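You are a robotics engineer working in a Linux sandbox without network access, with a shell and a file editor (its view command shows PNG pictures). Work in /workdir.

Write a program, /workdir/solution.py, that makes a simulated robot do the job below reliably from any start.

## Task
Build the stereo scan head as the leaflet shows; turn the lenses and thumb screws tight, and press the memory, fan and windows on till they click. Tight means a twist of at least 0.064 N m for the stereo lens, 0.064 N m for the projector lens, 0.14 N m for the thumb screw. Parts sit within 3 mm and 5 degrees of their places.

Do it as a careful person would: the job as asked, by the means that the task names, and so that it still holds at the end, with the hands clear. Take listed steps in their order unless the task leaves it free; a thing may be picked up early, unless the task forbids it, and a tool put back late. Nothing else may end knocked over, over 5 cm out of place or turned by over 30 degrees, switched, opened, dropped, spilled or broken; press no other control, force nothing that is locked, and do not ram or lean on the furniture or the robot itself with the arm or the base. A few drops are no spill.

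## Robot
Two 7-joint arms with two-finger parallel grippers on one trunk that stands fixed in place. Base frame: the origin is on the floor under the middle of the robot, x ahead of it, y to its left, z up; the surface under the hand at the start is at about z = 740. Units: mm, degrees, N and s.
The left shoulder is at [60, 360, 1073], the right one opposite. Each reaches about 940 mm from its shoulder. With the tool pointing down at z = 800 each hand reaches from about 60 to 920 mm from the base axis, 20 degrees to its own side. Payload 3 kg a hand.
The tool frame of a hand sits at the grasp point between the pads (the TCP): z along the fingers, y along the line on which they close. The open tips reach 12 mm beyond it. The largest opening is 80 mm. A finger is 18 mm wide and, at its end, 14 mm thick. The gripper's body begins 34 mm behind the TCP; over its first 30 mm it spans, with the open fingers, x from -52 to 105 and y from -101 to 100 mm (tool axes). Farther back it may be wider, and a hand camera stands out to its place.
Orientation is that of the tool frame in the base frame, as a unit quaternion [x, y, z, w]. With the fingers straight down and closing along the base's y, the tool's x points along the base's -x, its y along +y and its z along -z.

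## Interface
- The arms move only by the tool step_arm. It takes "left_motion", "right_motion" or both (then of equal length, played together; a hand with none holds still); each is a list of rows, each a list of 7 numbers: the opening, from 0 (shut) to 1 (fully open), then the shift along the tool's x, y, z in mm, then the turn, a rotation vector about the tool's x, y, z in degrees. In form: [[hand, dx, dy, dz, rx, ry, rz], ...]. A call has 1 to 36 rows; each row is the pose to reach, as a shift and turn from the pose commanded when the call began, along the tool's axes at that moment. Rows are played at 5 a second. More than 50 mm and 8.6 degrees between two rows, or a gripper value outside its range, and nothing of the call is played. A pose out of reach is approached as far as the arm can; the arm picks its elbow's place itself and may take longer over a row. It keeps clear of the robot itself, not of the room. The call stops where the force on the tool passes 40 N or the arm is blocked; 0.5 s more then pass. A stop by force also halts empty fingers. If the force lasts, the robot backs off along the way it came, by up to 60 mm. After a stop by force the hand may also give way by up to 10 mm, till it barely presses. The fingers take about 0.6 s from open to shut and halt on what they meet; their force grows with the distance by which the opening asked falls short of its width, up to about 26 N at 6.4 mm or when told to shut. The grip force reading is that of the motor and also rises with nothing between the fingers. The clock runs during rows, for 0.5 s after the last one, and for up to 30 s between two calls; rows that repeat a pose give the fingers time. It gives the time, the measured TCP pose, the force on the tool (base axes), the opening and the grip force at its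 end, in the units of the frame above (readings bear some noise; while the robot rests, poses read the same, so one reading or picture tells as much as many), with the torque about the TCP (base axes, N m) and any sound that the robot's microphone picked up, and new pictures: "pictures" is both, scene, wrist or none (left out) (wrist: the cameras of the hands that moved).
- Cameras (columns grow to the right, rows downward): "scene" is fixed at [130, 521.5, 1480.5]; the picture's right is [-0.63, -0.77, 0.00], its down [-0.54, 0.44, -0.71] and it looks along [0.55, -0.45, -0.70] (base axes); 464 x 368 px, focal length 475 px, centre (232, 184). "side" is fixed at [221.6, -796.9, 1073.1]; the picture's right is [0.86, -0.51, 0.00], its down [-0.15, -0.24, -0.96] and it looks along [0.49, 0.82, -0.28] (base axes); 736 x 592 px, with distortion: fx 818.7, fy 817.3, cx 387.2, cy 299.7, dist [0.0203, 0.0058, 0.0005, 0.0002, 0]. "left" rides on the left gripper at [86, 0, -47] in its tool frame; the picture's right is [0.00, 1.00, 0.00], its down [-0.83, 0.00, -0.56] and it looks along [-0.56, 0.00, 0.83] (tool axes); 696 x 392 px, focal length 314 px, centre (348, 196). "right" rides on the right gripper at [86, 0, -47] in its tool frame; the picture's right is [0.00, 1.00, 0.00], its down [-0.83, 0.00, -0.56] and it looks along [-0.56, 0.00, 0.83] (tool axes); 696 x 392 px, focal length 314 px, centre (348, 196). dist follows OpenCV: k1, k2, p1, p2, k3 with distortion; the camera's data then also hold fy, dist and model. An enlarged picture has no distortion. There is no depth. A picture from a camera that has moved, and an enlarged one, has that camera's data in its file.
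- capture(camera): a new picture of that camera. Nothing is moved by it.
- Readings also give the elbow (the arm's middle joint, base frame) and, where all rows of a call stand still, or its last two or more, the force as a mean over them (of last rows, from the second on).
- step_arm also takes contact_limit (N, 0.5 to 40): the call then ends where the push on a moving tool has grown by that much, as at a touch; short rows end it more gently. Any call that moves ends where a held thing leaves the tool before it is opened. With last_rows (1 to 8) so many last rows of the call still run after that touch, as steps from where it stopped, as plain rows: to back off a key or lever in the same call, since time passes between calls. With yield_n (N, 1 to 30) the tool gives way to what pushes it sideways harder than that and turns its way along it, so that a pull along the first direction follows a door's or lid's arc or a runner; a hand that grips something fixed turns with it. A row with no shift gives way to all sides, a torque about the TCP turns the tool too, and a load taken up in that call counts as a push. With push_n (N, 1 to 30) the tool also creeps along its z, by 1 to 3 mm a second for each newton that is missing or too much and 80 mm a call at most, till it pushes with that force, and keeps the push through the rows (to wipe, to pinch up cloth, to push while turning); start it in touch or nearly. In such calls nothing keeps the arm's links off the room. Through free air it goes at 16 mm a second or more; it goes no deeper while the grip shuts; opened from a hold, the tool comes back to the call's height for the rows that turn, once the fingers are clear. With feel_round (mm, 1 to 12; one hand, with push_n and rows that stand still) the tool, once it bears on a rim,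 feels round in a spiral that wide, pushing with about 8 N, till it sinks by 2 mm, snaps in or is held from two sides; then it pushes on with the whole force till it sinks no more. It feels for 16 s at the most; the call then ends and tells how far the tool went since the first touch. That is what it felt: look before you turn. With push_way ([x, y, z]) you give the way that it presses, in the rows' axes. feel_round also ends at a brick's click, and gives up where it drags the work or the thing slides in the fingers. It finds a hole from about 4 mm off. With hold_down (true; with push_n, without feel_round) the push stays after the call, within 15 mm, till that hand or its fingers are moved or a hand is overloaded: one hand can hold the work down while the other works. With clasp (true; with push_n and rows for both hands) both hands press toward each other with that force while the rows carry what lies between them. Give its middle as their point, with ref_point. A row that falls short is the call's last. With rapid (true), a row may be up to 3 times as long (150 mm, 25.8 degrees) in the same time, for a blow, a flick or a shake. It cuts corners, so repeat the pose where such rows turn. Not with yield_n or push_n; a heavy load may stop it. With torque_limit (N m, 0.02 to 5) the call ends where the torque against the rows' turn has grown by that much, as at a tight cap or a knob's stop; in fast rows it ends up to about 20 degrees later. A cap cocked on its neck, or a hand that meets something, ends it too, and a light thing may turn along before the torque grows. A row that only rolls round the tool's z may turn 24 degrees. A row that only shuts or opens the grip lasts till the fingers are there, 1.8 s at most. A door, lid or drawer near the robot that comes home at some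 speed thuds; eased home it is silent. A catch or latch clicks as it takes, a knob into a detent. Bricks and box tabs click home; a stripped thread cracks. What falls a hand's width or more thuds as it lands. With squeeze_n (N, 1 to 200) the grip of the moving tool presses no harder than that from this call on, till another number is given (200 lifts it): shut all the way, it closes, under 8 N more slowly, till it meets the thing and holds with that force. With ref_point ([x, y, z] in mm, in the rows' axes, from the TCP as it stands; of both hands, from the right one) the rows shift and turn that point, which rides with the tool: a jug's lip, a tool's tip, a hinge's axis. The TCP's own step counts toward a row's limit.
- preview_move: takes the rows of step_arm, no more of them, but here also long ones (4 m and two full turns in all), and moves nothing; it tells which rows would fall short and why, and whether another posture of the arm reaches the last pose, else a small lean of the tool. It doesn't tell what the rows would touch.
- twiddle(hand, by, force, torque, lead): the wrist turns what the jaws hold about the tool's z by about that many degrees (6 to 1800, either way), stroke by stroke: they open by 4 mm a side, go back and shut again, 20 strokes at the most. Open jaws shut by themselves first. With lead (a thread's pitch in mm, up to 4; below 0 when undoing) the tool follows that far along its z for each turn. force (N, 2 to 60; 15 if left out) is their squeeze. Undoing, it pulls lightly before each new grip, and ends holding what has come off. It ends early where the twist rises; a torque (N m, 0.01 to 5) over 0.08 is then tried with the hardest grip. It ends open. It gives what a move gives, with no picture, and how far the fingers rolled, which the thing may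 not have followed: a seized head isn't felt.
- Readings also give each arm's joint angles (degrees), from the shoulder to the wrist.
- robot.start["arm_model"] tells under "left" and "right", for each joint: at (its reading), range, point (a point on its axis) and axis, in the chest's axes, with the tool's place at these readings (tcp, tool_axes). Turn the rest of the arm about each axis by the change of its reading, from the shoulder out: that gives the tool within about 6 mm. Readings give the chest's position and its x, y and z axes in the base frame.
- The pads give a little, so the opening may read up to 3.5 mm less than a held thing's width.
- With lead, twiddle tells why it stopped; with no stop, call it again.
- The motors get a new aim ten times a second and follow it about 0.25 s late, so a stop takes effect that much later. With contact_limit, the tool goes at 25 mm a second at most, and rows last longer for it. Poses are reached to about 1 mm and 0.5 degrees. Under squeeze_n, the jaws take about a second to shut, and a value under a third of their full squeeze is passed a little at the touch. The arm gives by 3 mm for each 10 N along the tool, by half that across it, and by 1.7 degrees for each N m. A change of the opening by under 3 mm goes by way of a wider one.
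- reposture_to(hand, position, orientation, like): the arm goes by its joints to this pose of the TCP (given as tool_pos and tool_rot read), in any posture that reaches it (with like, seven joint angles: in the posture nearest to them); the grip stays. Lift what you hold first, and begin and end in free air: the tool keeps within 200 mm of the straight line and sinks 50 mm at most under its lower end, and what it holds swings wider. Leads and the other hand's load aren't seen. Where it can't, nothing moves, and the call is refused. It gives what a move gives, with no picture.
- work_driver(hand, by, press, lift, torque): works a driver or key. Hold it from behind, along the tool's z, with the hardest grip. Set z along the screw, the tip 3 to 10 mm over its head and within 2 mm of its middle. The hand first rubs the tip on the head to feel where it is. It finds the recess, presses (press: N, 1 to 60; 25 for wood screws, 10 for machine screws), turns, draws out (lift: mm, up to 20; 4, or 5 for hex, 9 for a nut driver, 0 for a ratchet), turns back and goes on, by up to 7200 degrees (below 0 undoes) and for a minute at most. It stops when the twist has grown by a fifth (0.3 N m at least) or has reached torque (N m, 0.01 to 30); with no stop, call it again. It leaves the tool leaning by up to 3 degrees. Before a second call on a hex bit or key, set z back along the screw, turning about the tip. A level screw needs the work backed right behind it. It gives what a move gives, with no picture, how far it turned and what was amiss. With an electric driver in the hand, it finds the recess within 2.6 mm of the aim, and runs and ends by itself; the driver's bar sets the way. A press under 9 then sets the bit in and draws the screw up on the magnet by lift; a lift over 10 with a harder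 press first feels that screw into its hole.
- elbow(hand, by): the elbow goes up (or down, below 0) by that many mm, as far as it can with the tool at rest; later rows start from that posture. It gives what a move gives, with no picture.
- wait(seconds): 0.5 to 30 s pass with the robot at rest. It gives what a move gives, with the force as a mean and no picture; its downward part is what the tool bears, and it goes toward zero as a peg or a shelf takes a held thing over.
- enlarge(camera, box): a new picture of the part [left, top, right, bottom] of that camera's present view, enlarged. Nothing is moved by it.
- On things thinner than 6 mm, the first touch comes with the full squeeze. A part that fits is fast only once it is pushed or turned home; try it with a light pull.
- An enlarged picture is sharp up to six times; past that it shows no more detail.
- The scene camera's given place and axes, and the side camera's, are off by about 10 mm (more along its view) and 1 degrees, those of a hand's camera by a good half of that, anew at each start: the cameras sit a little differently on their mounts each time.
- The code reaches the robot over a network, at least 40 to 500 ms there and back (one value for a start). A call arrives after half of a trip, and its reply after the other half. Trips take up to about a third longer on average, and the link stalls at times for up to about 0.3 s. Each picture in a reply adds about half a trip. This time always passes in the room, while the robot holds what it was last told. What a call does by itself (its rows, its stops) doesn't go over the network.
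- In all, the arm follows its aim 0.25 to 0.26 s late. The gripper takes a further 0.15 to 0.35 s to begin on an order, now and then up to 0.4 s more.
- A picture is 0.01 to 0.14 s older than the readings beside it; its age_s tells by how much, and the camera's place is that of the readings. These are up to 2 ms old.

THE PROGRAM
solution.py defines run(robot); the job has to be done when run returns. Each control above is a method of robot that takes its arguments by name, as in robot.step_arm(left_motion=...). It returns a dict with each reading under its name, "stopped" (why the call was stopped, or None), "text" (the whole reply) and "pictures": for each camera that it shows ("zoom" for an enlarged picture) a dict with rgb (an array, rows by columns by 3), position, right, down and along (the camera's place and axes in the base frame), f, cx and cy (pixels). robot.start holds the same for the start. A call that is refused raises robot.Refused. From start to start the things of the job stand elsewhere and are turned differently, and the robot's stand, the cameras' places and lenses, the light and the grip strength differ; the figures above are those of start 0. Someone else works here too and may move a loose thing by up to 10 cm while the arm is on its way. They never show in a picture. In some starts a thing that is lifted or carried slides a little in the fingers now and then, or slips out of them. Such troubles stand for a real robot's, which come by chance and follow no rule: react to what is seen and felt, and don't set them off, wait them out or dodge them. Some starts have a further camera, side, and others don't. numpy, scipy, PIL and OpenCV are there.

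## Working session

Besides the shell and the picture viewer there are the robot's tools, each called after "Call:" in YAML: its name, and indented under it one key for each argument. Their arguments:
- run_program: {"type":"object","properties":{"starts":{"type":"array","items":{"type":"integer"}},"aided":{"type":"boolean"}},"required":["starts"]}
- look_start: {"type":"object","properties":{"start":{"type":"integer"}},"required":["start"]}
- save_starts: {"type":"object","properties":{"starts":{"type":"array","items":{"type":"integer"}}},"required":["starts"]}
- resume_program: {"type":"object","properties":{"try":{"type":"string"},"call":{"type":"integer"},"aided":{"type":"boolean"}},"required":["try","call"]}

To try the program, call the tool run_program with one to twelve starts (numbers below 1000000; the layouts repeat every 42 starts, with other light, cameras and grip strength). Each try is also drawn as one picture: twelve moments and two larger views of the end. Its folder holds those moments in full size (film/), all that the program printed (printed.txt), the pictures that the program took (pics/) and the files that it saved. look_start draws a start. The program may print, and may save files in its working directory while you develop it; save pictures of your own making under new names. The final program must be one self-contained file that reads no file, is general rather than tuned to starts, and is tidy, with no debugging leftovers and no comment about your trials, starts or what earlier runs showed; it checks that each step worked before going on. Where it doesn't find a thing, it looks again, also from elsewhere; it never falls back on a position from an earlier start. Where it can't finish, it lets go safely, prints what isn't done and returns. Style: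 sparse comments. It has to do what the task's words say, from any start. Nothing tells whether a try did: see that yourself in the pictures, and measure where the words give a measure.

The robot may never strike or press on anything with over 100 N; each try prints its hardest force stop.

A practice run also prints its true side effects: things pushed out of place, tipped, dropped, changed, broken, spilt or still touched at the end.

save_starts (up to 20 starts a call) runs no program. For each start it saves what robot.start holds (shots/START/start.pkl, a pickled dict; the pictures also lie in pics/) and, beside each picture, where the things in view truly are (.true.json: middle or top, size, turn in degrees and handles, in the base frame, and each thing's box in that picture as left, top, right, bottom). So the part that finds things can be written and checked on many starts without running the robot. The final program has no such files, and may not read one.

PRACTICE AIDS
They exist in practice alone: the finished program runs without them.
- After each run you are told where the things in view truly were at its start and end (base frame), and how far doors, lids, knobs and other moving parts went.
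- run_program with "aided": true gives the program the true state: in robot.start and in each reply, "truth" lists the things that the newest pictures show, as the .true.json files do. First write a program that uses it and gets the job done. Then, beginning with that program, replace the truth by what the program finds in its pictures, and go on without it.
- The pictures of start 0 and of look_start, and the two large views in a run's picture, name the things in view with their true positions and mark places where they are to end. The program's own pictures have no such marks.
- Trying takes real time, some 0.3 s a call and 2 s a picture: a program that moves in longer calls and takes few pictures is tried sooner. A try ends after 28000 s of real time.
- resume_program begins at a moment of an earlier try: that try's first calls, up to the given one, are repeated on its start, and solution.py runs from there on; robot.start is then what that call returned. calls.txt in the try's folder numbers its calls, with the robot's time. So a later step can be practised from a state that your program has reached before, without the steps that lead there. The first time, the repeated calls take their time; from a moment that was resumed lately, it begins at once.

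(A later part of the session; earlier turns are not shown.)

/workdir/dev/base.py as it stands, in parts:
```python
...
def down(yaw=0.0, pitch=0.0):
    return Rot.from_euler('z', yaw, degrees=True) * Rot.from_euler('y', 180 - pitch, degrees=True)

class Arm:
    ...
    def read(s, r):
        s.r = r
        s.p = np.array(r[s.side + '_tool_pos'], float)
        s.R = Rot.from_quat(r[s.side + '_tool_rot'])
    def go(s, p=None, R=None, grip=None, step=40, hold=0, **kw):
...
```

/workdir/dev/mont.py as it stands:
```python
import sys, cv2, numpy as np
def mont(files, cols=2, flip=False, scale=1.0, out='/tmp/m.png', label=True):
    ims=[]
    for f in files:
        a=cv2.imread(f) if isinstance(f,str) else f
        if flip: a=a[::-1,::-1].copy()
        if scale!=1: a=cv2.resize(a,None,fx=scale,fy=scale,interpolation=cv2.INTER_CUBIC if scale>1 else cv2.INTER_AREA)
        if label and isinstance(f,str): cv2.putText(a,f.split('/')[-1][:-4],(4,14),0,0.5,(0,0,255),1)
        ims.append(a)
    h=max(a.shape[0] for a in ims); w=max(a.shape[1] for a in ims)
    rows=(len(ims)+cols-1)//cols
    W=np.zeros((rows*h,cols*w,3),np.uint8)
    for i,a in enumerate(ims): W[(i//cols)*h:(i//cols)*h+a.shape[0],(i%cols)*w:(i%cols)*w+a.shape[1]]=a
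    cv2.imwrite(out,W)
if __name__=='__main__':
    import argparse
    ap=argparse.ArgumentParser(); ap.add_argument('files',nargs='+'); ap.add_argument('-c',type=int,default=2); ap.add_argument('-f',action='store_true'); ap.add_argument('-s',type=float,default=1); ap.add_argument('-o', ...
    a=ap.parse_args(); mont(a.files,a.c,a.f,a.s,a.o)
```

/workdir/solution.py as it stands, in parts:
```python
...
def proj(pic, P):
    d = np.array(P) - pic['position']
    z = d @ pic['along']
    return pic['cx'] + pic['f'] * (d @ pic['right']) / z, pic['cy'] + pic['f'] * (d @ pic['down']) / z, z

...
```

Call:
run_program:
  starts: [0]

```text
start 0: the program ran to its end; ended at 108 s after 71 calls; force stops 0; side effects: none; picture: runs/006_start0/film.png
truly, at the start (base frame, mm): scanner chassis middle [696.0, 22.0, 782.0], turned -97.0 degrees; processor board middle [798.0, 235.0, 746.0], turned -90.0 degrees; copper heat sink middle [526.0, 221.0, 750.0], turned -88.0 degrees; camera module middle [567.0, -158.0, 756.0], turned -91.0 degrees; camera module middle [574.0, -298.0, 756.0], turned -72.0 degrees; pattern projector middle [528.0, -381.0, 755.0], turned -105.0 degrees; stripe slide middle [627.0, -261.0, 748.0], turned -71.0 degrees; texture camera middle [815.0, -314.0, 768.0], turned -99.0 degrees; drying cartridge middle [636.0, -391.0, 755.0], turned -91.0 degrees; scanner cover middle [858.0, -14.0, 776.0], turned -99.0 degrees; cooling fan middle [674.0, 274.0, 746.0], turned -79.0 degrees; memory module middle [874.0, 284.0, 770.0], turned -98.0 degrees; stereo lens middle [685.0, -259.0, 757.0], turned -107.0 degrees; stereo lens middle [666.0, -332.0, 757.0], turned -110.0 degrees; projector lens middle [781.0, -251.0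, 757.0], turned -111.0 degrees; thumb screw middle [884.0, 359.0, 758.0], turned -98.0 degrees
truly, at the end (base frame, mm): scanner chassis middle [696.0, 22.0, 782.0], turned -97.0 degrees; processor board middle [798.0, 235.0, 746.0], turned -90.0 degrees; copper heat sink middle [526.0, 221.0, 750.0], turned -88.0 degrees; camera module middle [567.0, -158.0, 756.0], turned -91.0 degrees; camera module middle [574.0, -298.0, 756.0], turned -72.0 degrees; pattern projector middle [528.0, -381.0, 755.0], turned -105.0 degrees; stripe slide middle [627.0, -261.0, 748.0], turned -71.0 degrees; texture camera middle [815.0, -314.0, 768.0], turned -99.0 degrees; drying cartridge middle [636.0, -391.0, 755.0], turned -91.0 degrees; scanner cover middle [858.0, -14.0, 776.0], turned -99.0 degrees; cooling fan middle [674.0, 274.0, 746.0], turned -79.0 degrees; memory module middle [874.0, 284.0, 770.0], turned -98.0 degrees; stereo lens middle [685.0, -259.0, 757.0], turned -107.0 degrees; stereo lens middle [666.0, -332.0, 757.0], turned -110.0 degrees; projector lens middle [781.0, -251.0, 757.0], turned -111.0 degrees; thumb screw middle [884.0, 359.0, 758.0], turned -98.0 degrees
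0 [ 1.5  0.2 -0.1] [-0.1 -0.2  0. ] [ 0.4  0.3 -1.1] [-0.9  0.1  0. ] [0.  0.2 1.1] [ 0.  -0.1  0. ]
0.5 [-0.3  0.2 -1.1] [ 0.4 -0.2  1. ] [ 0.1  0.8 -0.3] [ 0.  -0.6  0.5] [ 0.3 -0.6  0. ] [-0.2  0.6 -0.1]
2 [ 0.3 -0.6 -0.2] [ 0.   0.7 -0.9] [-1.  -1.3  0.2] [0.5 1.6 0.1] [ 0.1 -0.4  1. ] [ 0.9  0.5 -0.1]
5 [ 0.7 -0.3  0. ] [-0.9 -1.3  0.3] [0.6 1.5 0.6] [ 0.2 -0.4 -1.7] [ 0.5  0.2 -0.4] [-0.7 -0.3  0.6]
10 [ 0.  -0.3 -0.9] [0.  0.6 1.6] [ 0.6 -0.8 -0.7] [-0.8 -0.9  0.1] [-0.3  1.8 -0.4] [ 0.4 -1.1  0.2]
20 [-0.3  0.3  0.7] [-1.3  0.5 -0.4] [ 0.5 -0.1  1.1] [-0.3 -2.  -0.1] [-0.1  0.5 -1.3] [-0.9  0.6  0.1]
50 [ 1.3 -3.2 -1.1] [ 0.3  2.9 -0.5] [-1.6  0.5 -1. ] [ 2.4 -0.6  1.2] [-0.1  1.3  2.4] [-0.3  1.  -0.5]
120 [ 0.5  1.5 -1.1] [-1.6 -2.1  1.2] [ 2.6  2.  -1.1] [-5.7  0.1 -0.4] [ 3.4 -3.7  1.9] [-1.6  3.2  2. ]
contact 10 [ 1.2 -0.6 -2.2] [ 0.7 -0.2 -1.1] [ 0.8 -0.1  1.6] [-0.8  0.7 -0.6]
contact 30 [-0.2 -0.7 -0.7] [1.5 0.5 0.4] [-1.2 -0.6 -0.8] [0.5 1.3 0.8]
slow 30 [-1.3 -1.2  0. ] [ 0.4  0.4 -0.6] [-0.3 -0.1  0.6] [-0.2  0.2  0. ]
[0. 0. 0.]
[599.6 100.1 949.4] [-0.  1.  0.  0.]
[600. 100. 950.] [-0.7  0.7  0.   0. ] 24.1
```

```bash
cd /workdir/runs/006_start0; python3 ../../dev/mont.py -f f0z.png f1z.png f2z.png f3.png
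```

```text
(no output)
```

View /tmp/m.png

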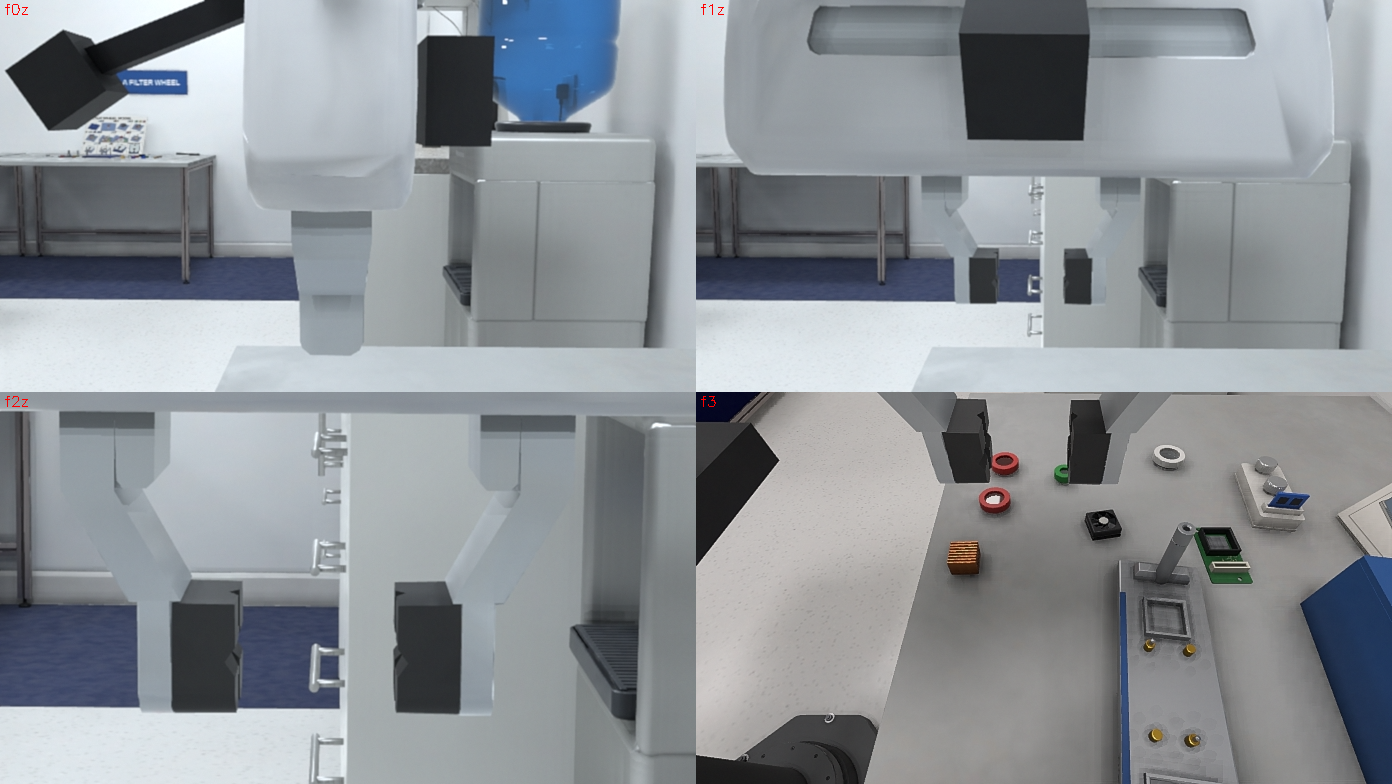

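```bash
cd /workdir; cat dev/base.py > solution.py; cat >> solution.py <<'EOF'

def run(robot):
    np.set_printoptions(precision=2, suppress=True)
    L, Rr = Arm(robot, 'left'), Arm(robot, 'right')
    L.go([600, 100, 900], down(0), hold=2)
    L.go([600, 100, 900], down(0), hold=2)
    def test(name, d, n, hold, N=12, axis=2, **kw):
        E = []; c = np.zeros(3)
        for k in range(N):
            v = np.zeros(3); v[axis] = -d * (-1) ** k
            rows = [[1.0] + [float(x) for x in v * i / n] + [0, 0, 0] for i in range(1, n + 1)]
            rows += [rows[-1]] * hold
            r = robot.step_arm(left_motion=rows, **kw); L.read(r)
            c += down(0).apply(v)
            E.append(L.p - c - [600, 100, 900])
        E = np.array(E)
        print(name, d, n, hold, 'mean', E.mean(0), 'std', E.std(0), 'dstd', np.diff(E, axis=0).std(0) / 1.414)
        return E
    print(test('zero', 0, 1, 0).T)
    test('zero', 0, 1, 5)
    print(test('s', 0.3, 1, 0, axis=0).T)
    test('a', 2, 1, 0)
    test('a', 2, 4, 0)
    test('a', 10, 1, 0)
    test('a', 10, 10, 0)
    test('a', 10, 1, 6)
    test('a', 40, 1, 0)
    test('a', 40, 1, 6)
    test('a', 40, 20, 0)
    test('a', 120, 3, 0)
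    test('a', 120, 30, 0)
    test('c', 10, 2, 0, contact_limit=5)
    test('zero', 0, 1, 0)
EOF
```

```text
(no output)
```

Call:
run_program:
  starts: [0]
  aided: true

```text
start 0: the program ran to its end; ended at 373 s after 182 calls; force stops 0; side effects: none; picture: runs/007_start0/film.png
truly, at the start (base frame, mm): scanner chassis middle [696.0, 22.0, 782.0], turned -97.0 degrees; processor board middle [798.0, 235.0, 746.0], turned -90.0 degrees; copper heat sink middle [526.0, 221.0, 750.0], turned -88.0 degrees; camera module middle [567.0, -158.0, 756.0], turned -91.0 degrees; camera module middle [574.0, -298.0, 756.0], turned -72.0 degrees; pattern projector middle [528.0, -381.0, 755.0], turned -105.0 degrees; stripe slide middle [627.0, -261.0, 748.0], turned -71.0 degrees; texture camera middle [815.0, -314.0, 768.0], turned -99.0 degrees; drying cartridge middle [636.0, -391.0, 755.0], turned -91.0 degrees; scanner cover middle [858.0, -14.0, 776.0], turned -99.0 degrees; cooling fan middle [674.0, 274.0, 746.0], turned -79.0 degrees; memory module middle [874.0, 284.0, 770.0], turned -98.0 degrees; stereo lens middle [685.0, -259.0, 757.0], turned -107.0 degrees; stereo lens middle [666.0, -332.0, 757.0], turned -110.0 degrees; projector lens middle [781.0, -251.0, 757.0], turned -111.0 degrees; thumb screw middle [884.0, 359.0, 758.0], turned -98.0 degrees
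truly, at the end (base frame, mm): scanner chassis middle [696.0, 22.0, 782.0], turned -97.0 degrees; processor board middle [798.0, 235.0, 746.0], turned -90.0 degrees; copper heat sink middle [526.0, 221.0, 750.0], turned -88.0 degrees; camera module middle [567.0, -158.0, 756.0], turned -91.0 degrees; camera module middle [574.0, -298.0, 756.0], turned -72.0 degrees; pattern projector middle [528.0, -381.0, 755.0], turned -105.0 degrees; stripe slide middle [627.0, -261.0, 748.0], turned -71.0 degrees; texture camera middle [815.0, -314.0, 768.0], turned -99.0 degrees; drying cartridge middle [636.0, -391.0, 755.0], turned -91.0 degrees; scanner cover middle [858.0, -14.0, 776.0], turned -99.0 degrees; cooling fan middle [674.0, 274.0, 746.0], turned -79.0 degrees; memory module middle [874.0, 284.0, 770.0], turned -98.0 degrees; stereo lens middle [685.0, -259.0, 757.0], turned -107.0 degrees; stereo lens middle [666.0, -332.0, 757.0], turned -110.0 degrees; projector lens middle [781.0, -251.0, 757.0], turned -111.0 degrees; thumb screw middle [884.0, 359.0, 758.0], turned -98.0 degrees
zero 0 1 0 mean [ 0.8   0.18 -1.  ] std [0.   0.04 0.  ] dstd [0.   0.05 0.  ]
[[ 0.8  0.8  0.8  0.8  0.8  0.8  0.8  0.8  0.8  0.8  0.8  0.8]
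 [ 0.2  0.2  0.2  0.1  0.2  0.2  0.2  0.1  0.2  0.2  0.2  0.1]
 [-1.  -1.  -1.  -1.  -1.  -1.  -1.  -1.  -1.  -1.  -1.  -1. ]]
zero 0 1 5 mean [ 0.8   0.17 -1.  ] std [0.   0.05 0.  ] dstd [0.   0.06 0.  ]
s 0.3 1 0 mean [-0.47  0.84 -2.16] std [0.52 0.28 0.52] dstd [0.22 0.25 0.29]
[[ 0.5  0.3  0.  -0.5 -0.1 -0.6 -0.9 -0.6 -0.9 -0.6 -0.9 -1.3]
 [ 0.2  0.8  0.6  1.2  0.7  1.1  1.   1.   1.   1.   1.   0.5]
 [-1.  -1.  -2.4 -2.4 -2.3 -2.4 -2.4 -2.4 -2.4 -2.4 -2.4 -2.4]]
a 2 1 0 mean [-1.36  1.53 -2.81] std [0.38 0.58 0.51] dstd [0.47 0.36 0.32]
a 2 4 0 mean [-0.94  1.86 -2.25] std [0.52 0.35 0.64] dstd [0.48 0.37 0.57]
a 10 1 0 mean [-1.15  2.02 -2.88] std [0.57 0.41 0.41] dstd [0.49 0.38 0.44]
a 10 10 0 mean [-0.97  1.77 -2.37] std [0.32 0.43 0.59] dstd [0.36 0.44 0.6 ]
a 10 1 6 mean [-1.24  1.28 -2.8 ] std [0.69 0.35 0.42] dstd [0.44 0.38 0.34]
a 40 1 0 mean [ 0.66  1.06 -2.99] std [1.46 1.24 0.89] dstd [1.12 0.99 0.75]
a 40 1 6 mean [-0.62  2.18 -1.89] std [1.45 1.12 1.61] dstd [1.06 0.82 1.27]
a 40 20 0 mean [-0.92  1.9  -2.42] std [0.28 0.4  0.28] dstd [0.31 0.47 0.27]
a 120 3 0 mean [-2.68  1.18 -0.93] std [1.57 1.92 1.66] dstd [1.25 1.89 1.39]
a 120 30 0 mean [-1.06  1.78 -2.27] std [0.44 0.56 0.43] dstd [0.47 0.5  0.5 ]
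c 10 2 0 mean [-0.41  2.01 -2.63] std [0.76 0.76 0.47] dstd [0.4  0.74 0.54]
zero 0 1 0 mean [ 0.8   2.9  -3.11] std [0.   0.   0.03] dstd [0.   0.   0.02]
```

```bash
cd /workdir
mkdir -p src; cat > src/a_head.py <<'EOF'
"""Builds the stereo scan head.

Every thing is found by fitting a 3D edge model to the hand cameras' pictures; the same fit calibrates the
cameras and measures how a part sits in the fingers. Poses are 4x4 matrices, in mm.
"""
import math

import cv2
import numpy as np
from scipy.spatial.transform import Rotation

TABLE = 740.0


# ---------------------------------------------------------------- poses

def unit(v):
    return v / np.maximum(np.linalg.norm(v, axis=-1, keepdims=True), 1e-9)


def turn(rotvec):
    T = np.eye(4)
    T[:3, :3] = Rotation.from_rotvec(rotvec, degrees=True).as_matrix()
    return T


def pose(x=0.0, y=0.0, z=0.0, yaw=0.0):
    T = turn([0, 0, yaw])
    T[:3, 3] = x, y, z
    return T


def inv(T):
    return np.linalg.inv(T)


def apply(T, points):
    return np.asarray(points, float) @ T[:3, :3].T + T[:3, 3]


def rotvec_of(T):
    return Rotation.from_matrix(T[:3, :3]).as_rotvec(degrees=True)


def yaw_of(T):
    return math.degrees(math.atan2(T[1, 0], T[0, 0]))


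def tilt_of(T):
    return math.degrees(math.acos(np.clip(T[2, 2], -1, 1)))


def wrap(angle, period=360.0):
    return (angle + period / 2) % period - period / 2


def nudge(T, step):
    """T shifted and turned (radians) along its own axes."""
    D = turn(np.degrees(step[3:6]))
    D[:3, 3] = step[:3]
    return T @ D


EOF
cat > src/b_vision.py <<'EOF'
# ---------------------------------------------------------------- edge models

def box(w, d, z0, z1, x=0.0, y=0.0):
    return 'box', x, y, w / 2, d / 2, z0, z1


def rod(r, z0, z1, x=0.0, y=0.0):
    return 'rod', x, y, r, r, z0, z1


def rect(w, d, z, x=0.0, y=0.0):
    return box(w, d, z, z, x, y)


def ring(r, z, x=0.0, y=0.0):
    return rod(r, z, z, x, y)


def line(a, b, gap, trim=1.2):
    a, b = np.array(a, float), np.array(b, float)
    length = np.linalg.norm(b - a)
    n = int(np.clip((length - 2 * trim) / gap, 0, 40)) + 1 if length > 2 * trim else 0
    along = unit(b - a)
    return a + np.outer(trim + (np.arange(n) + 0.5) / max(n, 1) * (length - 2 * trim), along), np.tile(along, (n, 1))


def outline(shape, z, gap):
    kind, x, y, a, b = shape[:5]
    if kind == 'rod':
        n = max(12, int(2 * math.pi * a / gap))
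        t = (np.arange(n) + 0.5) * 2 * math.pi / n
        return [(np.c_[x + a * np.cos(t), y + a * np.sin(t), np.full(n, z)], np.c_[-np.sin(t), np.cos(t), 0 * t])]
    c = [(x - a, y - b, z), (x + a, y - b, z), (x + a, y + b, z), (x - a, y + b, z)]
    return [line(c[i], c[(i + 1) % 4], gap) for i in range(4)]


def hidden(shape, points, eye, shrink=0.25):
    """Which points the solid hides from the eye."""
    kind, x, y, a, b, z0, z1 = shape
    o = points - [x, y, (z0 + z1) / 2]
    d = eye - points
    d = np.where(np.abs(d) < 1e-6, 1e-6, d)
    half = np.array([a, b, (z1 - z0) / 2]) - shrink
    t0, t1 = (-half - o) / d, (half - o) / d
    near, far = np.minimum(t0, t1).max(1), np.maximum(t0, t1).min(1)
    if kind == 'rod':
        qa, qb = (d[:, :2] ** 2).sum(1), (o[:, :2] * d[:, :2]).sum(1)
        root = np.sqrt(np.maximum(qb ** 2 - qa * ((o[:, :2] ** 2).sum(1) - half[0] ** 2), 0))
        near, far = np.maximum(near, (-qb - root) / qa), np.minimum(far, (-qb + root) / qa)
    return (far > near + 1e-9) & (far > 0) & (near < 1)


class Model:
    """Solids and flat marks. Those in `mute` only hide what lies behind them."""

    def __init__(self, shapes, mute=(), gap=2.0):
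        self.shapes, self.gap = list(shapes), gap
        self.solids = [s for s in list(shapes) + list(mute) if s[6] > s[5]]
        self.fixed = []
        for s in self.shapes:
            kind, x, y, a, b, z0, z1 = s
            parts = outline(s, z1, gap)
            if z1 > z0:
                parts += outline(s, z0, gap)
                if kind == 'box':
                    parts += [line((x + i * a, y + j * b, z0), (x + i * a, y + j * b, z1), gap)
                              for i in (-1, 1) for j in (-1, 1)]
            self.fixed.append(parts)

    def edges(self, eye):
        points, ways, owner = [], [], []
        for i, (s, parts) in enumerate(zip(self.shapes, self.fixed)):
            kind, x, y, r, _, z0, z1 = s
            if kind == 'rod' and z1 > z0:
                towards = math.atan2(eye[1] - y, eye[0] - x)
                spread = math.acos(min(1, r / max(math.hypot(eye[0] - x, eye[1] - y), 1e-6)))
                feet = [(x + r * math.cos(t), y + r * math.sin(t)) for t in (towards - spread, towards + spread)]
                parts = parts + [line((*f, z0), (*f, z1), self.gap) for f in feet]
            for p, w in parts:
                points.append(p), ways.append(w), owner.append(np.full(len(p), i))
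        points, ways, owner = np.concatenate(points), np.concatenate(ways), np.concatenate(owner)
        seen = np.linalg.norm(np.cross(ways, unit(eye - points)), axis=1) > 0.25
        for s in self.solids:
            seen &= ~hidden(s, points, eye)
        return points[seen], ways[seen], owner[seen]


# ---------------------------------------------------------------- pictures

def sample(image, uv):
    flat = np.asarray(uv, np.float32).reshape(-1, 2)
    padded = np.resize(flat, (len(flat) // 1000 + 1, 1000, 2))
    out = cv2.remap(image, padded, None, cv2.INTER_LINEAR, borderMode=cv2.BORDER_REPLICATE)
    return out.reshape((-1,) + image.shape[2:])[:len(flat)].reshape(uv.shape[:-1] + image.shape[2:])


class View:
    """A picture. `mount` is the camera's shared correction: shift, turn and focal scale."""

    def __init__(self, picture, mount, blockers=()):
        self.rgb = picture['rgb'].astype(np.float32)
        self.tone = cv2.GaussianBlur(np.sqrt(self.rgb + 8) * 16, (0, 0), 0.7)
        self.given = np.eye(4)
        axes = np.array([picture['right'], picture['down'], picture['along']]).T
        self.given[:3, :3] = Rotation.from_matrix(axes).as_matrix()
        self.given[:3, 3] = picture['position']
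        self.focal, self.centre = picture['f'], np.array([picture['cx'], picture['cy']]) - 0.5
        self.size = np.array(self.rgb.shape[1::-1])
        self.mount, self.blockers = mount, list(blockers)

    @property
    def camera(self):
        return nudge(self.given, self.mount)

    @property
    def f(self):
        return self.focal * (1 + self.mount[6])

    def project(self, points):
        q = apply(inv(self.camera), points)
        return self.centre + self.f * q[..., :2] / np.maximum(q[..., 2:], 1.0)

    def on_plane(self, uv, z):
        C = self.camera
        ray = np.concatenate([(np.asarray(uv) - self.centre) / self.f, np.ones(np.shape(uv)[:-1] + (1,))], -1) @ C[:3, :3].T
        return C[:3, 3] + ray * (z - C[2, 3]) / np.minimum(ray[..., 2:], -1e-3)

    def shows(self, points, margin=3):
        uv, eye = self.project(points), self.camera[:3, 3]
        seen = ((uv > margin) & (uv < self.size - 1 - margin)).all(-1)
        for T, solids in self.blockers:
            local, local_eye = apply(inv(T), points), apply(inv(T), eye)
            for s in solids:
                seen &= ~hidden(s, local, local_eye, 0)
        return seen


# ---------------------------------------------------------------- fitting

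class Edges:
    """A model's visible edge points in a view, with their pixels and the pixels' normals."""

    def __init__(self, model, T, view):
        C = view.camera
        points, ways, owner = model.edges(apply(inv(T), C[:3, 3]))
        self.all = len(points)
        points, ways = apply(T, points), ways @ T[:3, :3].T
        seen = view.shows(points)
        self.view, self.points, self.owner = view, points[seen], owner[seen]
        self.uv = view.project(self.points)
        self.way = unit(view.project(self.points + 0.1 * ways[seen]) - self.uv)
        self.normal = self.way[:, ::-1] * [1, -1]
        self.scale = view.f / np.maximum(apply(inv(C), self.points)[:, 2], 1.0)

    def match(self, reach):
        """Looks along each normal for the picture's edge, up to `reach` mm away."""
        span = np.maximum(reach * self.scale, 1.5)
        n = int(min(2 * span.max(), 40)) + 2 if len(span) else 3
        steps = np.linspace(-1, 1, 2 * n + 1)
        at = self.uv[:, None] + (span[:, None] * steps)[..., None] * self.normal[:, None]
        slope = 0
        for side in (-1.2, 0, 1.2):
            p = at + side * self.way[:, None]
            half = 0.75 * self.normal[:, None]
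            slope = slope + sample(self.view.tone, p + half) - sample(self.view.tone, p - half)
        slope = np.linalg.norm(slope, axis=-1) / 3
        inner = slope[:, 1:-1]
        peak = (inner >= slope[:, :-2]) & (inner > slope[:, 2:])
        worth = peak * inner / (inner + 15) * np.exp(-1.2 * steps[1:-1] ** 2)
        k, rows = worth.argmax(1) + 1, np.arange(len(span))
        a, b, c = slope[rows, k - 1], slope[rows, k], slope[rows, k + 1]
        sub = np.clip((a - c) / (2 * np.minimum(a - 2 * b + c, -1e-6)), -0.5, 0.5)
        self.found = self.uv + ((steps[k] + sub / n) * span)[:, None] * self.normal
        self.weight = peak[rows, k - 1] * b ** 2 / (b ** 2 + 8 ** 2)
        return self

    def linearise(self, T):
        """Misses in mm and their derivatives by the thing's pose and by the camera's mount."""
        C, f = self.view.camera, self.view.f
        q = apply(inv(C), self.points)
        flat = q[:, :2] / q[:, 2:]
        miss = ((self.found - self.view.centre - f * flat) * self.normal).sum(1) / self.scale
        radial = (flat * self.normal).sum(1)
        g = np.c_[self.normal, -radial]
        by_mount = np.c_[-g, -np.cross(q, g), radial * q[:, 2]]
        g = g @ C[:3, :3].T @ T[:3, :3]
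        return miss, np.c_[g, np.cross(apply(inv(T), self.points), g)], by_mount

    def trust(self, miss, reach):
        width = np.maximum(0.35 * reach, 0.5 / self.scale)
        return self.weight / (1 + (miss / width) ** 2) ** 2 / (0.3 ** 2 + (0.6 / self.scale) ** 2)


FLAT = np.array([20, 20, 1e-3, 1e-5, 1e-5, 0.5])


def fit(model, T, views, free=FLAT, reaches=(2.5, 1.5, 1.0, 0.7)):
    """Refines the pose; `free` is how far it may go along and about its axes."""
    gone = np.zeros(6)
    for reach in reaches:
        matches = [Edges(model, T, v).match(reach) for v in views]
        terms = [m.linearise(T) for m in matches]
        step = np.zeros(6)
        for _ in range(4):
            H = np.diag(1 / np.square(free))
            b = -H @ gone
            for m, (miss, J, _) in zip(matches, terms):
                w = m.trust(miss - J @ step, reach)
                H = H + (J.T * w) @ J
                b = b + (J.T * w) @ miss
            step = np.linalg.solve(H, b)
        T, gone = nudge(T, step), gone + step
    return T


def support(model, T, views):
    """The share of the model's visible edges that the pictures bear out, and the share that is in view."""
    good = seen = every = 0
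    for v in views:
        m = Edges(model, T, v).match(0.9)
        miss = m.linearise(T)[0]
        good += (m.weight * np.exp(-(miss / np.maximum(0.6, 1.0 / m.scale)) ** 2)).sum()
        seen, every = seen + len(miss), every + m.all
    return good / max(seen, 1), seen / max(every, 1)


def search(model, T, views, radius, step=1.0, yaws=(0,)):
    """The best of all shifts up to `radius` and of the given turns."""
    axis = np.arange(-radius, radius + step / 2, step)
    grid = np.stack(np.meshgrid(axis, axis, [0.0]), -1).reshape(-1, 3) @ T[:3, :3].T
    best = -1, T
    for yaw in yaws:
        turned, total, count = T @ pose(yaw=yaw), np.zeros(len(grid)), 1e-6
        for v in views:
            e = Edges(model, turned, v)
            if not len(e.uv):
                continue
            pick = np.unique(np.linspace(0, len(e.uv) - 1, 130).astype(int))
            uv = v.project(e.points[pick] + grid[:, None])
            half = max(0.9, 0.6 * step * np.median(e.scale)) * e.normal[pick]
            slope = np.linalg.norm(sample(v.tone, uv + half) - sample(v.tone, uv - half), axis=-1)
            total += (slope / (slope + 25)).sum(1)
            count += len(pick)
        k = total.argmax()
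        if total[k] / count > best[0]:
            best = total[k] / count, pose(*grid[k]) @ turned
    return best[1]


def adjust(sightings, poses, mount, reaches):
    """Refines a camera's mount together with the things that it saw.

    A sighting is (model, key of its pose, view, pose at which that view alone shows it, or None)."""
    keys = sorted({s[1] for s in sightings})
    size = 8 + 3 * len(keys)
    for reach in reaches:
        rows = []
        for model, key, view, alone in sightings:
            T = poses[key]
            m = Edges(model, T if alone is None else alone, view).match(reach)
            if alone is not None:
                m.points = apply(T @ inv(alone), m.points)
            miss, by_pose, by_mount = m.linearise(T)
            J = np.zeros((len(miss), size))
            J[:, :7], J[:, 7] = by_mount, by_pose[:, 2]
            J[:, 8 + 3 * keys.index(key):][:, :3] = by_pose[:, [0, 1, 5]]
            rows.append((m, miss, J, alone is None))
        prior = 1 / np.square([6, 6, 6, 0.02, 0.02, 0.02, 0.004, 2] + [30, 30, 0.05] * len(keys))
        step = np.zeros(size)
        for k in range(6):
            H, b = np.diag(prior), -prior * np.r_[mount, poses[keys[0]][2, 3] - TABLE, np.zeros(size - 8)]
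            for m, miss, J, near in rows:
                w = m.trust(miss - J @ step, reach if near else 40 / 2 ** k)
                H, b = H + (J.T * w) @ J, b + (J.T * w) @ miss
            step = np.linalg.solve(H, b)
        mount += step[:7]
        for i, key in enumerate(keys):
            x, y, yaw = step[8 + 3 * i:][:3]
            poses[key] = nudge(poses[key], [x, y, step[7], 0, 0, yaw])
        sightings = [s[:3] + (None,) for s in sightings]


EOF
cat > dev/tools.py <<'EOF'
import glob, pickle, sys, os, json
sys.path.insert(0, '/workdir/dev')
from mont import mont
import numpy as np
np.set_printoptions(precision=2, suppress=True, linewidth=170)
def source(upto='z'):
    return ''.join(open(f).read() for f in sorted(glob.glob('/workdir/src/*.py')) if os.path.basename(f)[0] <= upto)
exec(compile(source(), 'src', 'exec'))
def load(f): return pickle.load(open(f, 'rb'))
def draw(view, items, img=None, k=1):
    img = view.rgb[:, :, ::-1].astype(np.uint8).copy() if img is None else img
    if k != 1: img = cv2.resize(img, None, fx=k, fy=k, interpolation=cv2.INTER_CUBIC)
    for model, T in items:
        e = Edges(model, T, view)
        for p in e.uv:
            cv2.circle(img, tuple(int(x) for x in np.round(((p + 0.5) * k - 0.5) * 16)), 14, (255, 0, 255), -1, cv2.LINE_AA, 4)
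    return img
def ortho(view, T, z, w, d, res=8, grid=5):
    xs, ys = np.arange(-w / 2, w / 2, 1 / res), np.arange(d / 2, -d / 2, -1 / res)
    P = np.stack(np.meshgrid(xs, ys, [z]), -1)[:, :, 0]
    return sample(view.rgb, view.project(apply(T, P)))[:, :, ::-1].astype(np.uint8).copy()
def shape_fit(shapes, sights, which=None, reaches=(1.5, 1, 0.7, 0.5, 0.5), centre=False, mute=(), lock0=True):
    """sights: list of (T, view). Refines each shape's own numbers."""
    shapes = [list(s) for s in shapes]
    for reach in reaches:
        model = Model([tuple(s) for s in shapes], mute, gap=0.8)
        data = []
        for T, v in sights:
            m = Edges(model, T, v).match(reach); miss, J, _ = m.linearise(T)
            data.append((m.owner, apply(inv(T), m.points), miss, J[:, :3], m.trust(miss, reach), m.weight))
        ow, P, miss, g, w, wt = [np.concatenate(x) for x in zip(*data)]
        info = []
        for i, s in enumerate(shapes):
            k = ow == i
            if (which is not None and i not in which) or k.sum() < 5: info.append(''); continue
            kind, x, y, a, b, z0, z1 = s
            p, gg = P[k], g[k]
            ux, uy = (p[:, 0] - x) / a, (p[:, 1] - y) / b
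            top = (p[:, 2] - z0) / (z1 - z0) if z1 > z0 else np.ones(len(p))
            A = np.c_[gg[:, 0], gg[:, 1], gg[:, 0] * ux, gg[:, 1] * uy, gg[:, 2] * (1 - top), gg[:, 2] * top]
            if kind == 'rod': A[:, 2] += A[:, 3]; A[:, 3] = 0
            pr = np.array([1 if centre else 1e9] * 2 + [1, 1, 1e9 if (z0 == 0 and lock0) else 1, 1.])
            d = np.linalg.solve((A.T * w[k]) @ A + np.diag(pr), (A.T * w[k]) @ miss[k])
            if kind == 'rod': d[3] = d[2]
            if z1 == z0: d[4] = d[5]
            s[1:] = [float(t) for t in np.array(s[1:]) + d]
            info.append('n=%d good=%.2f' % (k.sum(), (wt[k] * (abs(miss[k]) < 0.25)).mean()))
    for s, t in zip(shapes, info):
        if t: print('  ', s[0], 'c(%.2f %.2f)' % (s[1], s[2]), ('r %.2f' % s[3]) if s[0] == 'rod' else '%.2f x %.2f' % (2 * s[3], 2 * s[4]), 'z %.2f..%.2f' % (s[5], s[6]), t)
    return [tuple(s) for s in shapes]
EOF
cat > dev/cal0.py <<'EOF'
from tools import *
D='/workdir/runs/005_start0/'
M={'cameramodule567':([box(30,30,0,26),rod(15,26,32),ring(12.8,32)],(567,-158,-91)),
'cameramodule574':([box(30,30,0,26),rod(15,26,32),ring(12.8,32)],(574,-298,-72)),
'patternprojector528':([box(38,42,0,24),rod(11,24,30)],(528,-381,-105)),
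'stripeslide627':([rod(7,0,15)],(627,-261,-71)),
'texturecamera815':([box(22,22,0,40),rod(7,40,56)],(815,-314,-99)),
'dryingcartridge636':([rod(8,0,30)],(636,-391,-91)),
'stereolens685':([rod(14,0,34)],(685,-259,-107)),
'stereolens666':([rod(14,0,34)],(666,-332,-110)),
'projectorlens781':([rod(15.2,0,33)],(781,-251,-111))}
ML={'board':([box(78,42,0,1.6)],(798,235,-90)),'sink':([box(28,28,0,20)],(526,221,-88)),'fan':([box(33,33,0,13),ring(5,13)],(674,274,-79))}
out={}
for side,MM in (('right',M),('left',ML)):
    mount=np.zeros(7); poses={}; S=[]
    for n,(sh,(x,y,a)) in MM.items():
        poses[n]=pose(x,y,740,a); model=Model(sh,gap=1)
        for t in 'abc':
            v=View(load(D+f'{n}_{t}.pkl'),mount)
            T=fit(model,search(model,poses[n],[v],12),[v])
            S.append((model,n,v,T))
    adjust(S,poses,mount,(1,2,1.5,1,1))
    print(side,mount[:3],np.degrees(mount[3:6]),mount[6]*100)
    S=[(m,n,v,None) for m,n,v,_ in S]+[(Model(MM[n][0],gap=1),n,View(load(D+f'{n}z_{t}.pkl'),mount),None) for n in MM for t in 'abc']
    for it in range(2):
        adjust(S,poses,mount,(1.5,1,0.7))
        print(side,mount[:3],np.degrees(mount[3:6]),mount[6]*100)
        for n in MM:
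            if it: print(n,poses[n][:3,3],yaw_of(poses[n]))
            sh=shape_fit(MM[n][0],[(poses[n],v) for m,k,v,_ in S if k==n and v.focal>400]) if it else MM[n][0]
    out[side]=(mount,poses)
pickle.dump(out,open('/workdir/dev/cal0.pkl','wb'))
EOF
cd dev; time python3 cal0.py
```

```text
right [-3.46  0.36  1.34] [ 1.24 -0.1  -0.39] -1.5053571695133752
right [-3.18  0.33  2.42] [ 1.26 -0.24 -0.48] -2.0758468037285667
right [-3.17  0.31  2.58] [ 1.28 -0.25 -0.49] -2.125095576537979
cameramodule567 [ 567.19 -158.05  739.42] -91.09051948504904
   box c(-0.00 -0.00) 29.75 x 29.96 z 0.17..26.62 n=533 good=0.77
   rod c(0.00 0.00) r 15.04 z 26.67..31.95 n=544 good=0.74
   rod c(0.00 0.00) r 12.92 z 32.10..32.10 n=303 good=0.80
cameramodule574 [ 573.53 -297.91  739.42] -72.16937714098272
   box c(-0.00 -0.00) 29.98 x 29.91 z -0.11..25.82 n=649 good=0.65
   rod c(0.00 0.00) r 15.11 z 26.51..32.07 n=545 good=0.73
   rod c(0.00 0.00) r 12.94 z 31.89..31.89 n=303 good=0.81
patternprojector528 [ 528.22 -381.66  739.42] -104.88690788419034
   box c(-0.00 0.00) 38.13 x 42.01 z 0.02..23.71 n=863 good=0.70
   rod c(-0.00 -0.00) r 11.04 z 24.27..29.97 n=423 good=0.78
stripeslide627 [ 626.23 -260.73  739.42] -70.7805340219607
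   rod c(0.00 -0.00) r 6.96 z 0.77..14.86 n=312 good=0.74
texturecamera815 [ 814.67 -314.65  739.42] -98.55663045038274
   box c(0.00 0.00) 21.87 x 21.87 z -0.04..39.90 n=631 good=0.80
   rod c(-0.00 0.00) r 7.01 z 41.28..57.03 n=331 good=0.75
dryingcartridge636 [ 635.55 -390.36  739.42] -90.17849381201734
   rod c(0.00 0.00) r 7.98 z -0.02..29.58 n=425 good=0.61
stereolens685 [ 685.63 -257.88  739.42] -107.43186906953139
   rod c(-0.00 -0.00) r 13.93 z -0.24..33.99 n=648 good=0.44
stereolens666 [ 665.27 -333.28  739.42] -110.46606249888089
   rod c(0.00 0.00) r 13.98 z -0.08..33.70 n=649 good=0.37
projectorlens781 [ 780.65 -250.23  739.42] -113.02067386342463
   rod c(0.00 0.00) r 15.38 z -0.52..33.56 n=695 good=0.40
left [-4.99  1.84 -1.43] [ 0.22 -0.2   0.01] -0.5355011305223681
left [-4.32  2.87 -1.84] [ 0.32 -0.39 -0.15] -0.9295409741261567
left [-4.3   2.88 -1.85] [ 0.32 -0.4  -0.15] -0.931559962507636
board [797.96 235.45 742.85] -89.875657836412
   box c(0.00 0.00) 78.20 x 42.14 z 0.18..1.49 n=678 good=0.72
sink [525.76 221.01 742.85] -88.26600982212965
   box c(0.00 -0.00) 27.92 x 27.86 z 0.11..19.92 n=590 good=0.82
fan [673.92 273.97 742.85] -78.83153203987345
   box c(-0.00 0.00) 32.68 x 32.68 z -0.02..12.01 n=727 good=0.72
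   rod c(0.00 -0.00) r 5.04 z 12.54..12.54 n=117 good=0.93
real	0m8.899s
user	0m7.894s
sys	0m0.868s
```

```bash
cd /workdir/dev; cat > o1.py <<'EOF'
from tools import *
D='/workdir/runs/005_start0/'
C=load('cal0.pkl'); mount=C['left'][0]; z0=742.85
T=pose(696,22,z0,-97)
ims=[]
def grid(im,w,d,res):
    for x in range(-int(w/2)//10*10,int(w/2)+1,10):
        X=int((x+w/2)*res); cv2.line(im,(X,0),(X,8),(0,0,255),1)
        if x%20==0: cv2.putText(im,str(x),(X-10,20),0,0.35,(0,0,255),1)
    for y in range(-40,41,10):
        Y=int((d/2-y)*res); cv2.line(im,(0,Y),(8,Y),(0,0,255),1); cv2.putText(im,str(y),(10,Y+3),0,0.35,(0,0,255),1)
    return im
for tag in 'ab':
    W=None
    for i,u in enumerate((-150,-70,20,90,150)):
        v=View(load(D+(f'chz_{tag}{i}.pkl' if i<4 or tag=='b' else f'chz_c4.pkl')),mount)
        o=ortho(v,T,18,400,90,4)
        if W is None: W=o
        else:
            s=int((200+(0,-105,-25,55,125)[i])*4); W[:,s:]=o[:,s:]
    ims.append(grid(W,400,90,4))
cv2.imwrite('/tmp/m.png',np.vstack(ims))
EOF
python3 o1.py
```

```text
(no output)
```

View /tmp/m.png

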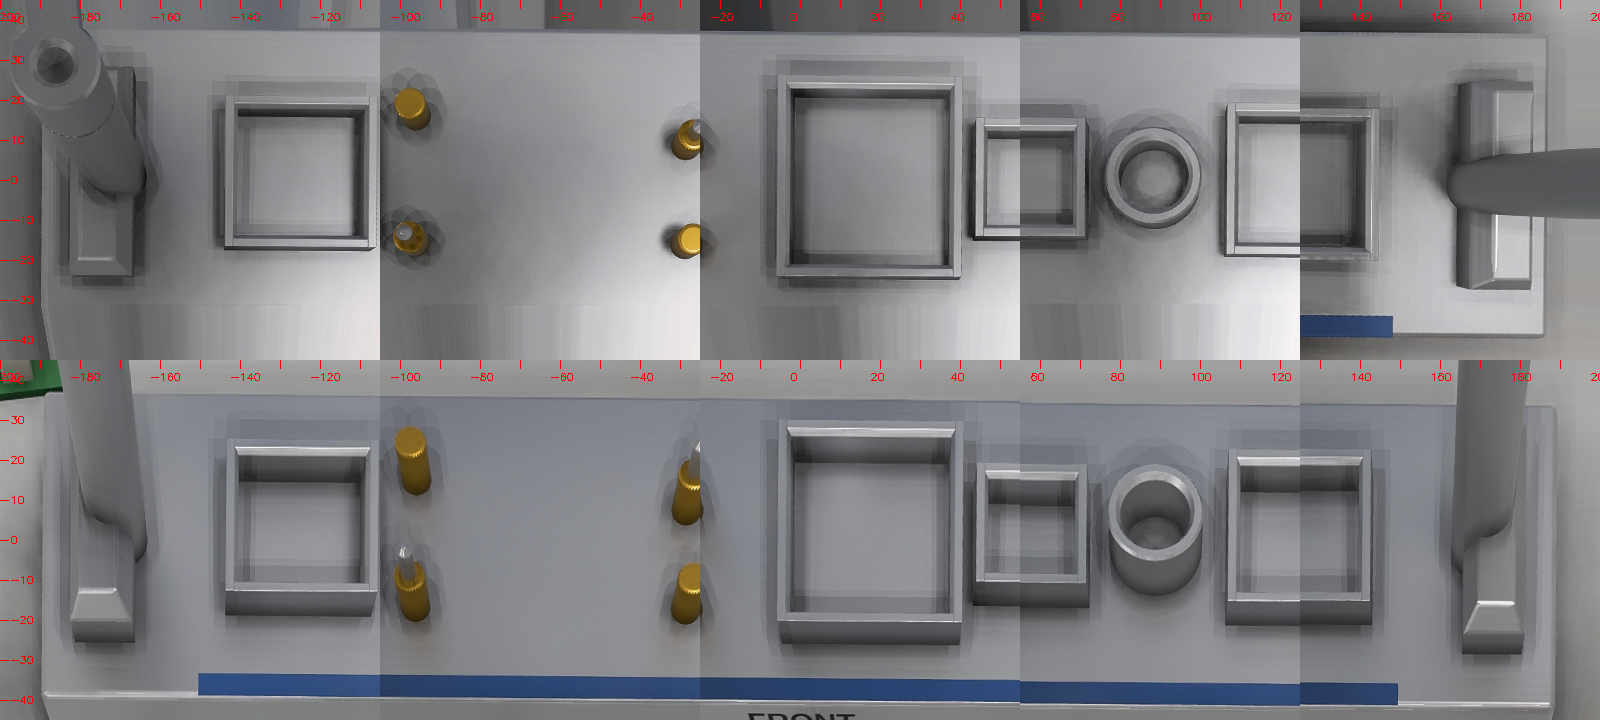

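```bash
cd /workdir/dev; cat > o2.py <<'EOF'
from tools import *
D='/workdir/runs/005_start0/'
C=load('cal0.pkl'); mount,poses=C['left']; z0=742.85
poses['ch']=pose(696,22,z0,-97.4)
sh=[box(380,78,0,17),rect(300,5,17,0,-35.5),box(37,37,17,23,-125),box(37,37,17,23,125),box(45,49,17,23,17.5),box(29,29,17,23,57.5),rod(11.5,17,27,88.5),
 rod(3.5,17,25,-97,-15),rod(3.5,17,25,-97,15),rod(3.5,17,25,-28,8),rod(3.5,17,25,-28,-16),rod(8,17,84,-172),rod(8,17,84,172),ring(4,84,-172),
 box(16,50,17,21,-173),box(16,50,17,21,173),rect(33,33,23,-125),rect(33,33,23,125),rect(41,45,23,17.5),rect(25,25,23,57.5),ring(9.5,27,88.5),rod(1.6,25,30,-97,-15),rod(1.6,25,30,-28,8)]
N=[View(load(D+f'ch_{t}{i}.pkl'),mount) for t in 'abcd' for i in range(5)]
Z=[View(load(D+f'chz_{t}{i}.pkl'),mount) for t in 'abcd' for i in range(5)]
ML={'board':[box(78,42,0,1.6)],'sink':[box(28,28,0,20)],'fan':[box(32.7,32.7,0,12),ring(5,12.6)]}
S0=[(Model(ML[n],gap=1),n,View(load(D+f'{n}z_{t}.pkl'),mount),None) for n in ML for t in 'abc']
import io,contextlib
for it in range(4):
    with contextlib.redirect_stdout(io.StringIO() if it<3 else sys.stdout):
        sh=shape_fit(sh,[(poses['ch'],v) for v in (Z+N if it<1 else Z)],centre=True,reaches=(1.5,1,1) if it<1 else (0.8,0.5,0.5))
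    m=Model(sh,gap=1.5)
    adjust(S0+[(m,'ch',v,None) for v in N+Z],poses,mount,(1,0.7))
    print(mount[:3],np.degrees(mount[3:6]),mount[6]*100,poses['ch'][:3,3],yaw_of(poses['ch']))
pickle.dump((sh,mount,poses),open('cal1.pkl','wb'))
mont([draw(Z[i],[(m,poses['ch'])]) for i in (5,7,13,19)],2)
for v in Z[::2]+N[::2]:
    T=fit(m,poses['ch'],[v],reaches=(1,0.7)); print((inv(poses['ch'])@T)[:2,3],end=' ')
EOF
sed -i 's/0.02, 0.02, 0.02, 0.004, 2\]/0.02, 0.02, 0.02, 0.02, 2]/' ../src/b_vision.py; time python3 o2.py
```

```text
[-4.2  -0.04  0.58] [ 0.15 -0.38 -0.19] -0.14813124777684294 [696.07  22.12 738.5 ] -97.40760999682155
[-4.18 -0.48  1.01] [ 0.12 -0.39 -0.19] -0.07534659550276389 [696.08  22.13 737.83] -97.41212982623905
[-4.18 -0.52  0.99] [ 0.11 -0.39 -0.19] -0.04474640661900008 [696.08  22.13 737.78] -97.41355505269533
   box c(-0.35 0.01) 379.16 x 77.03 z 0.26..16.27 n=532 good=0.56
   box c(-0.35 -35.75) 299.94 x 5.56 z 16.35..16.35 n=326 good=0.86
   box c(-125.35 0.09) 36.74 x 36.59 z 16.32..23.08 n=1155 good=0.77
   box c(124.59 -0.03) 36.57 x 36.65 z 16.06..22.82 n=1453 good=0.86
   box c(17.59 -0.03) 44.65 x 48.73 z 16.36..23.10 n=1236 good=0.83
   box c(57.64 -0.04) 28.68 x 28.62 z 16.24..23.05 n=1214 good=0.87
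   rod c(88.62 -0.09) r 11.41 z 16.60..25.54 n=874 good=0.79
   rod c(-96.57 -15.43) r 3.40 z 15.90..24.67 n=226 good=0.69
   rod c(-96.36 16.19) r 3.72 z 16.40..24.80 n=373 good=0.87
   rod c(-28.39 9.10) r 3.74 z 16.44..24.84 n=264 good=0.88
   rod c(-28.37 -15.91) r 3.73 z 16.40..24.82 n=266 good=0.88
   rod c(-171.40 0.24) r 7.92 z 16.65..83.25 n=384 good=0.35
   rod c(171.38 -0.13) r 8.16 z 17.71..83.76 n=405 good=0.27
   rod c(-172.65 -0.06) r 4.37 z 83.63..83.63 n=68 good=0.30
   box c(-173.16 0.03) 16.73 x 50.76 z 17.26..21.98 n=560 good=0.44
   box c(173.05 -0.03) 15.03 x 50.82 z 16.01..22.00 n=543 good=0.79
   box c(-125.33 -0.04) 32.78 x 32.66 z 23.32..23.32 n=646 good=0.92
   box c(124.61 -0.12) 32.79 x 32.76 z 23.08..23.08 n=953 good=0.92
   box c(17.64 -0.01) 40.79 x 44.85 z 23.16..23.16 n=793 good=0.89
   box c(57.65 -0.12) 24.89 x 24.74 z 23.10..23.10 n=709 good=0.90
   rod c(88.64 -0.09) r 9.36 z 26.27..26.27 n=396 good=0.78
   rod c(-96.87 -14.99) r 1.54 z 24.35..30.17 n=126 good=0.43
   rod c(-28.01 8.01) r 1.76 z 24.81..30.11 n=120 good=0.44
[-4.17 -0.59  1.09] [ 0.11 -0.39 -0.19] -0.041904849412725535 [696.08  22.14 737.64] -97.41431529332475
[-0.07  0.04] [ 0.02 -0.05] [-0.01 -0.24] [0.01 0.03] [ 0.19 -0.38] [-0.06 -0.37] [0.01 0.03] [-0.04  0.05] [0.25 0.12] [-0.01  0.  ] [-0.05  0.03] [ 0.06 -0.16] [ 0.15 -0.08] [0.03 0.02] [ 0.14 -0.26] [-0.32 -0.18] [ 0.1  -0.01] [0.   0.04] [ 0.23 -0.09] [0.02 0.03] 
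real	0m21.306s
user	0m21.022s
sys	0m0.408s
```

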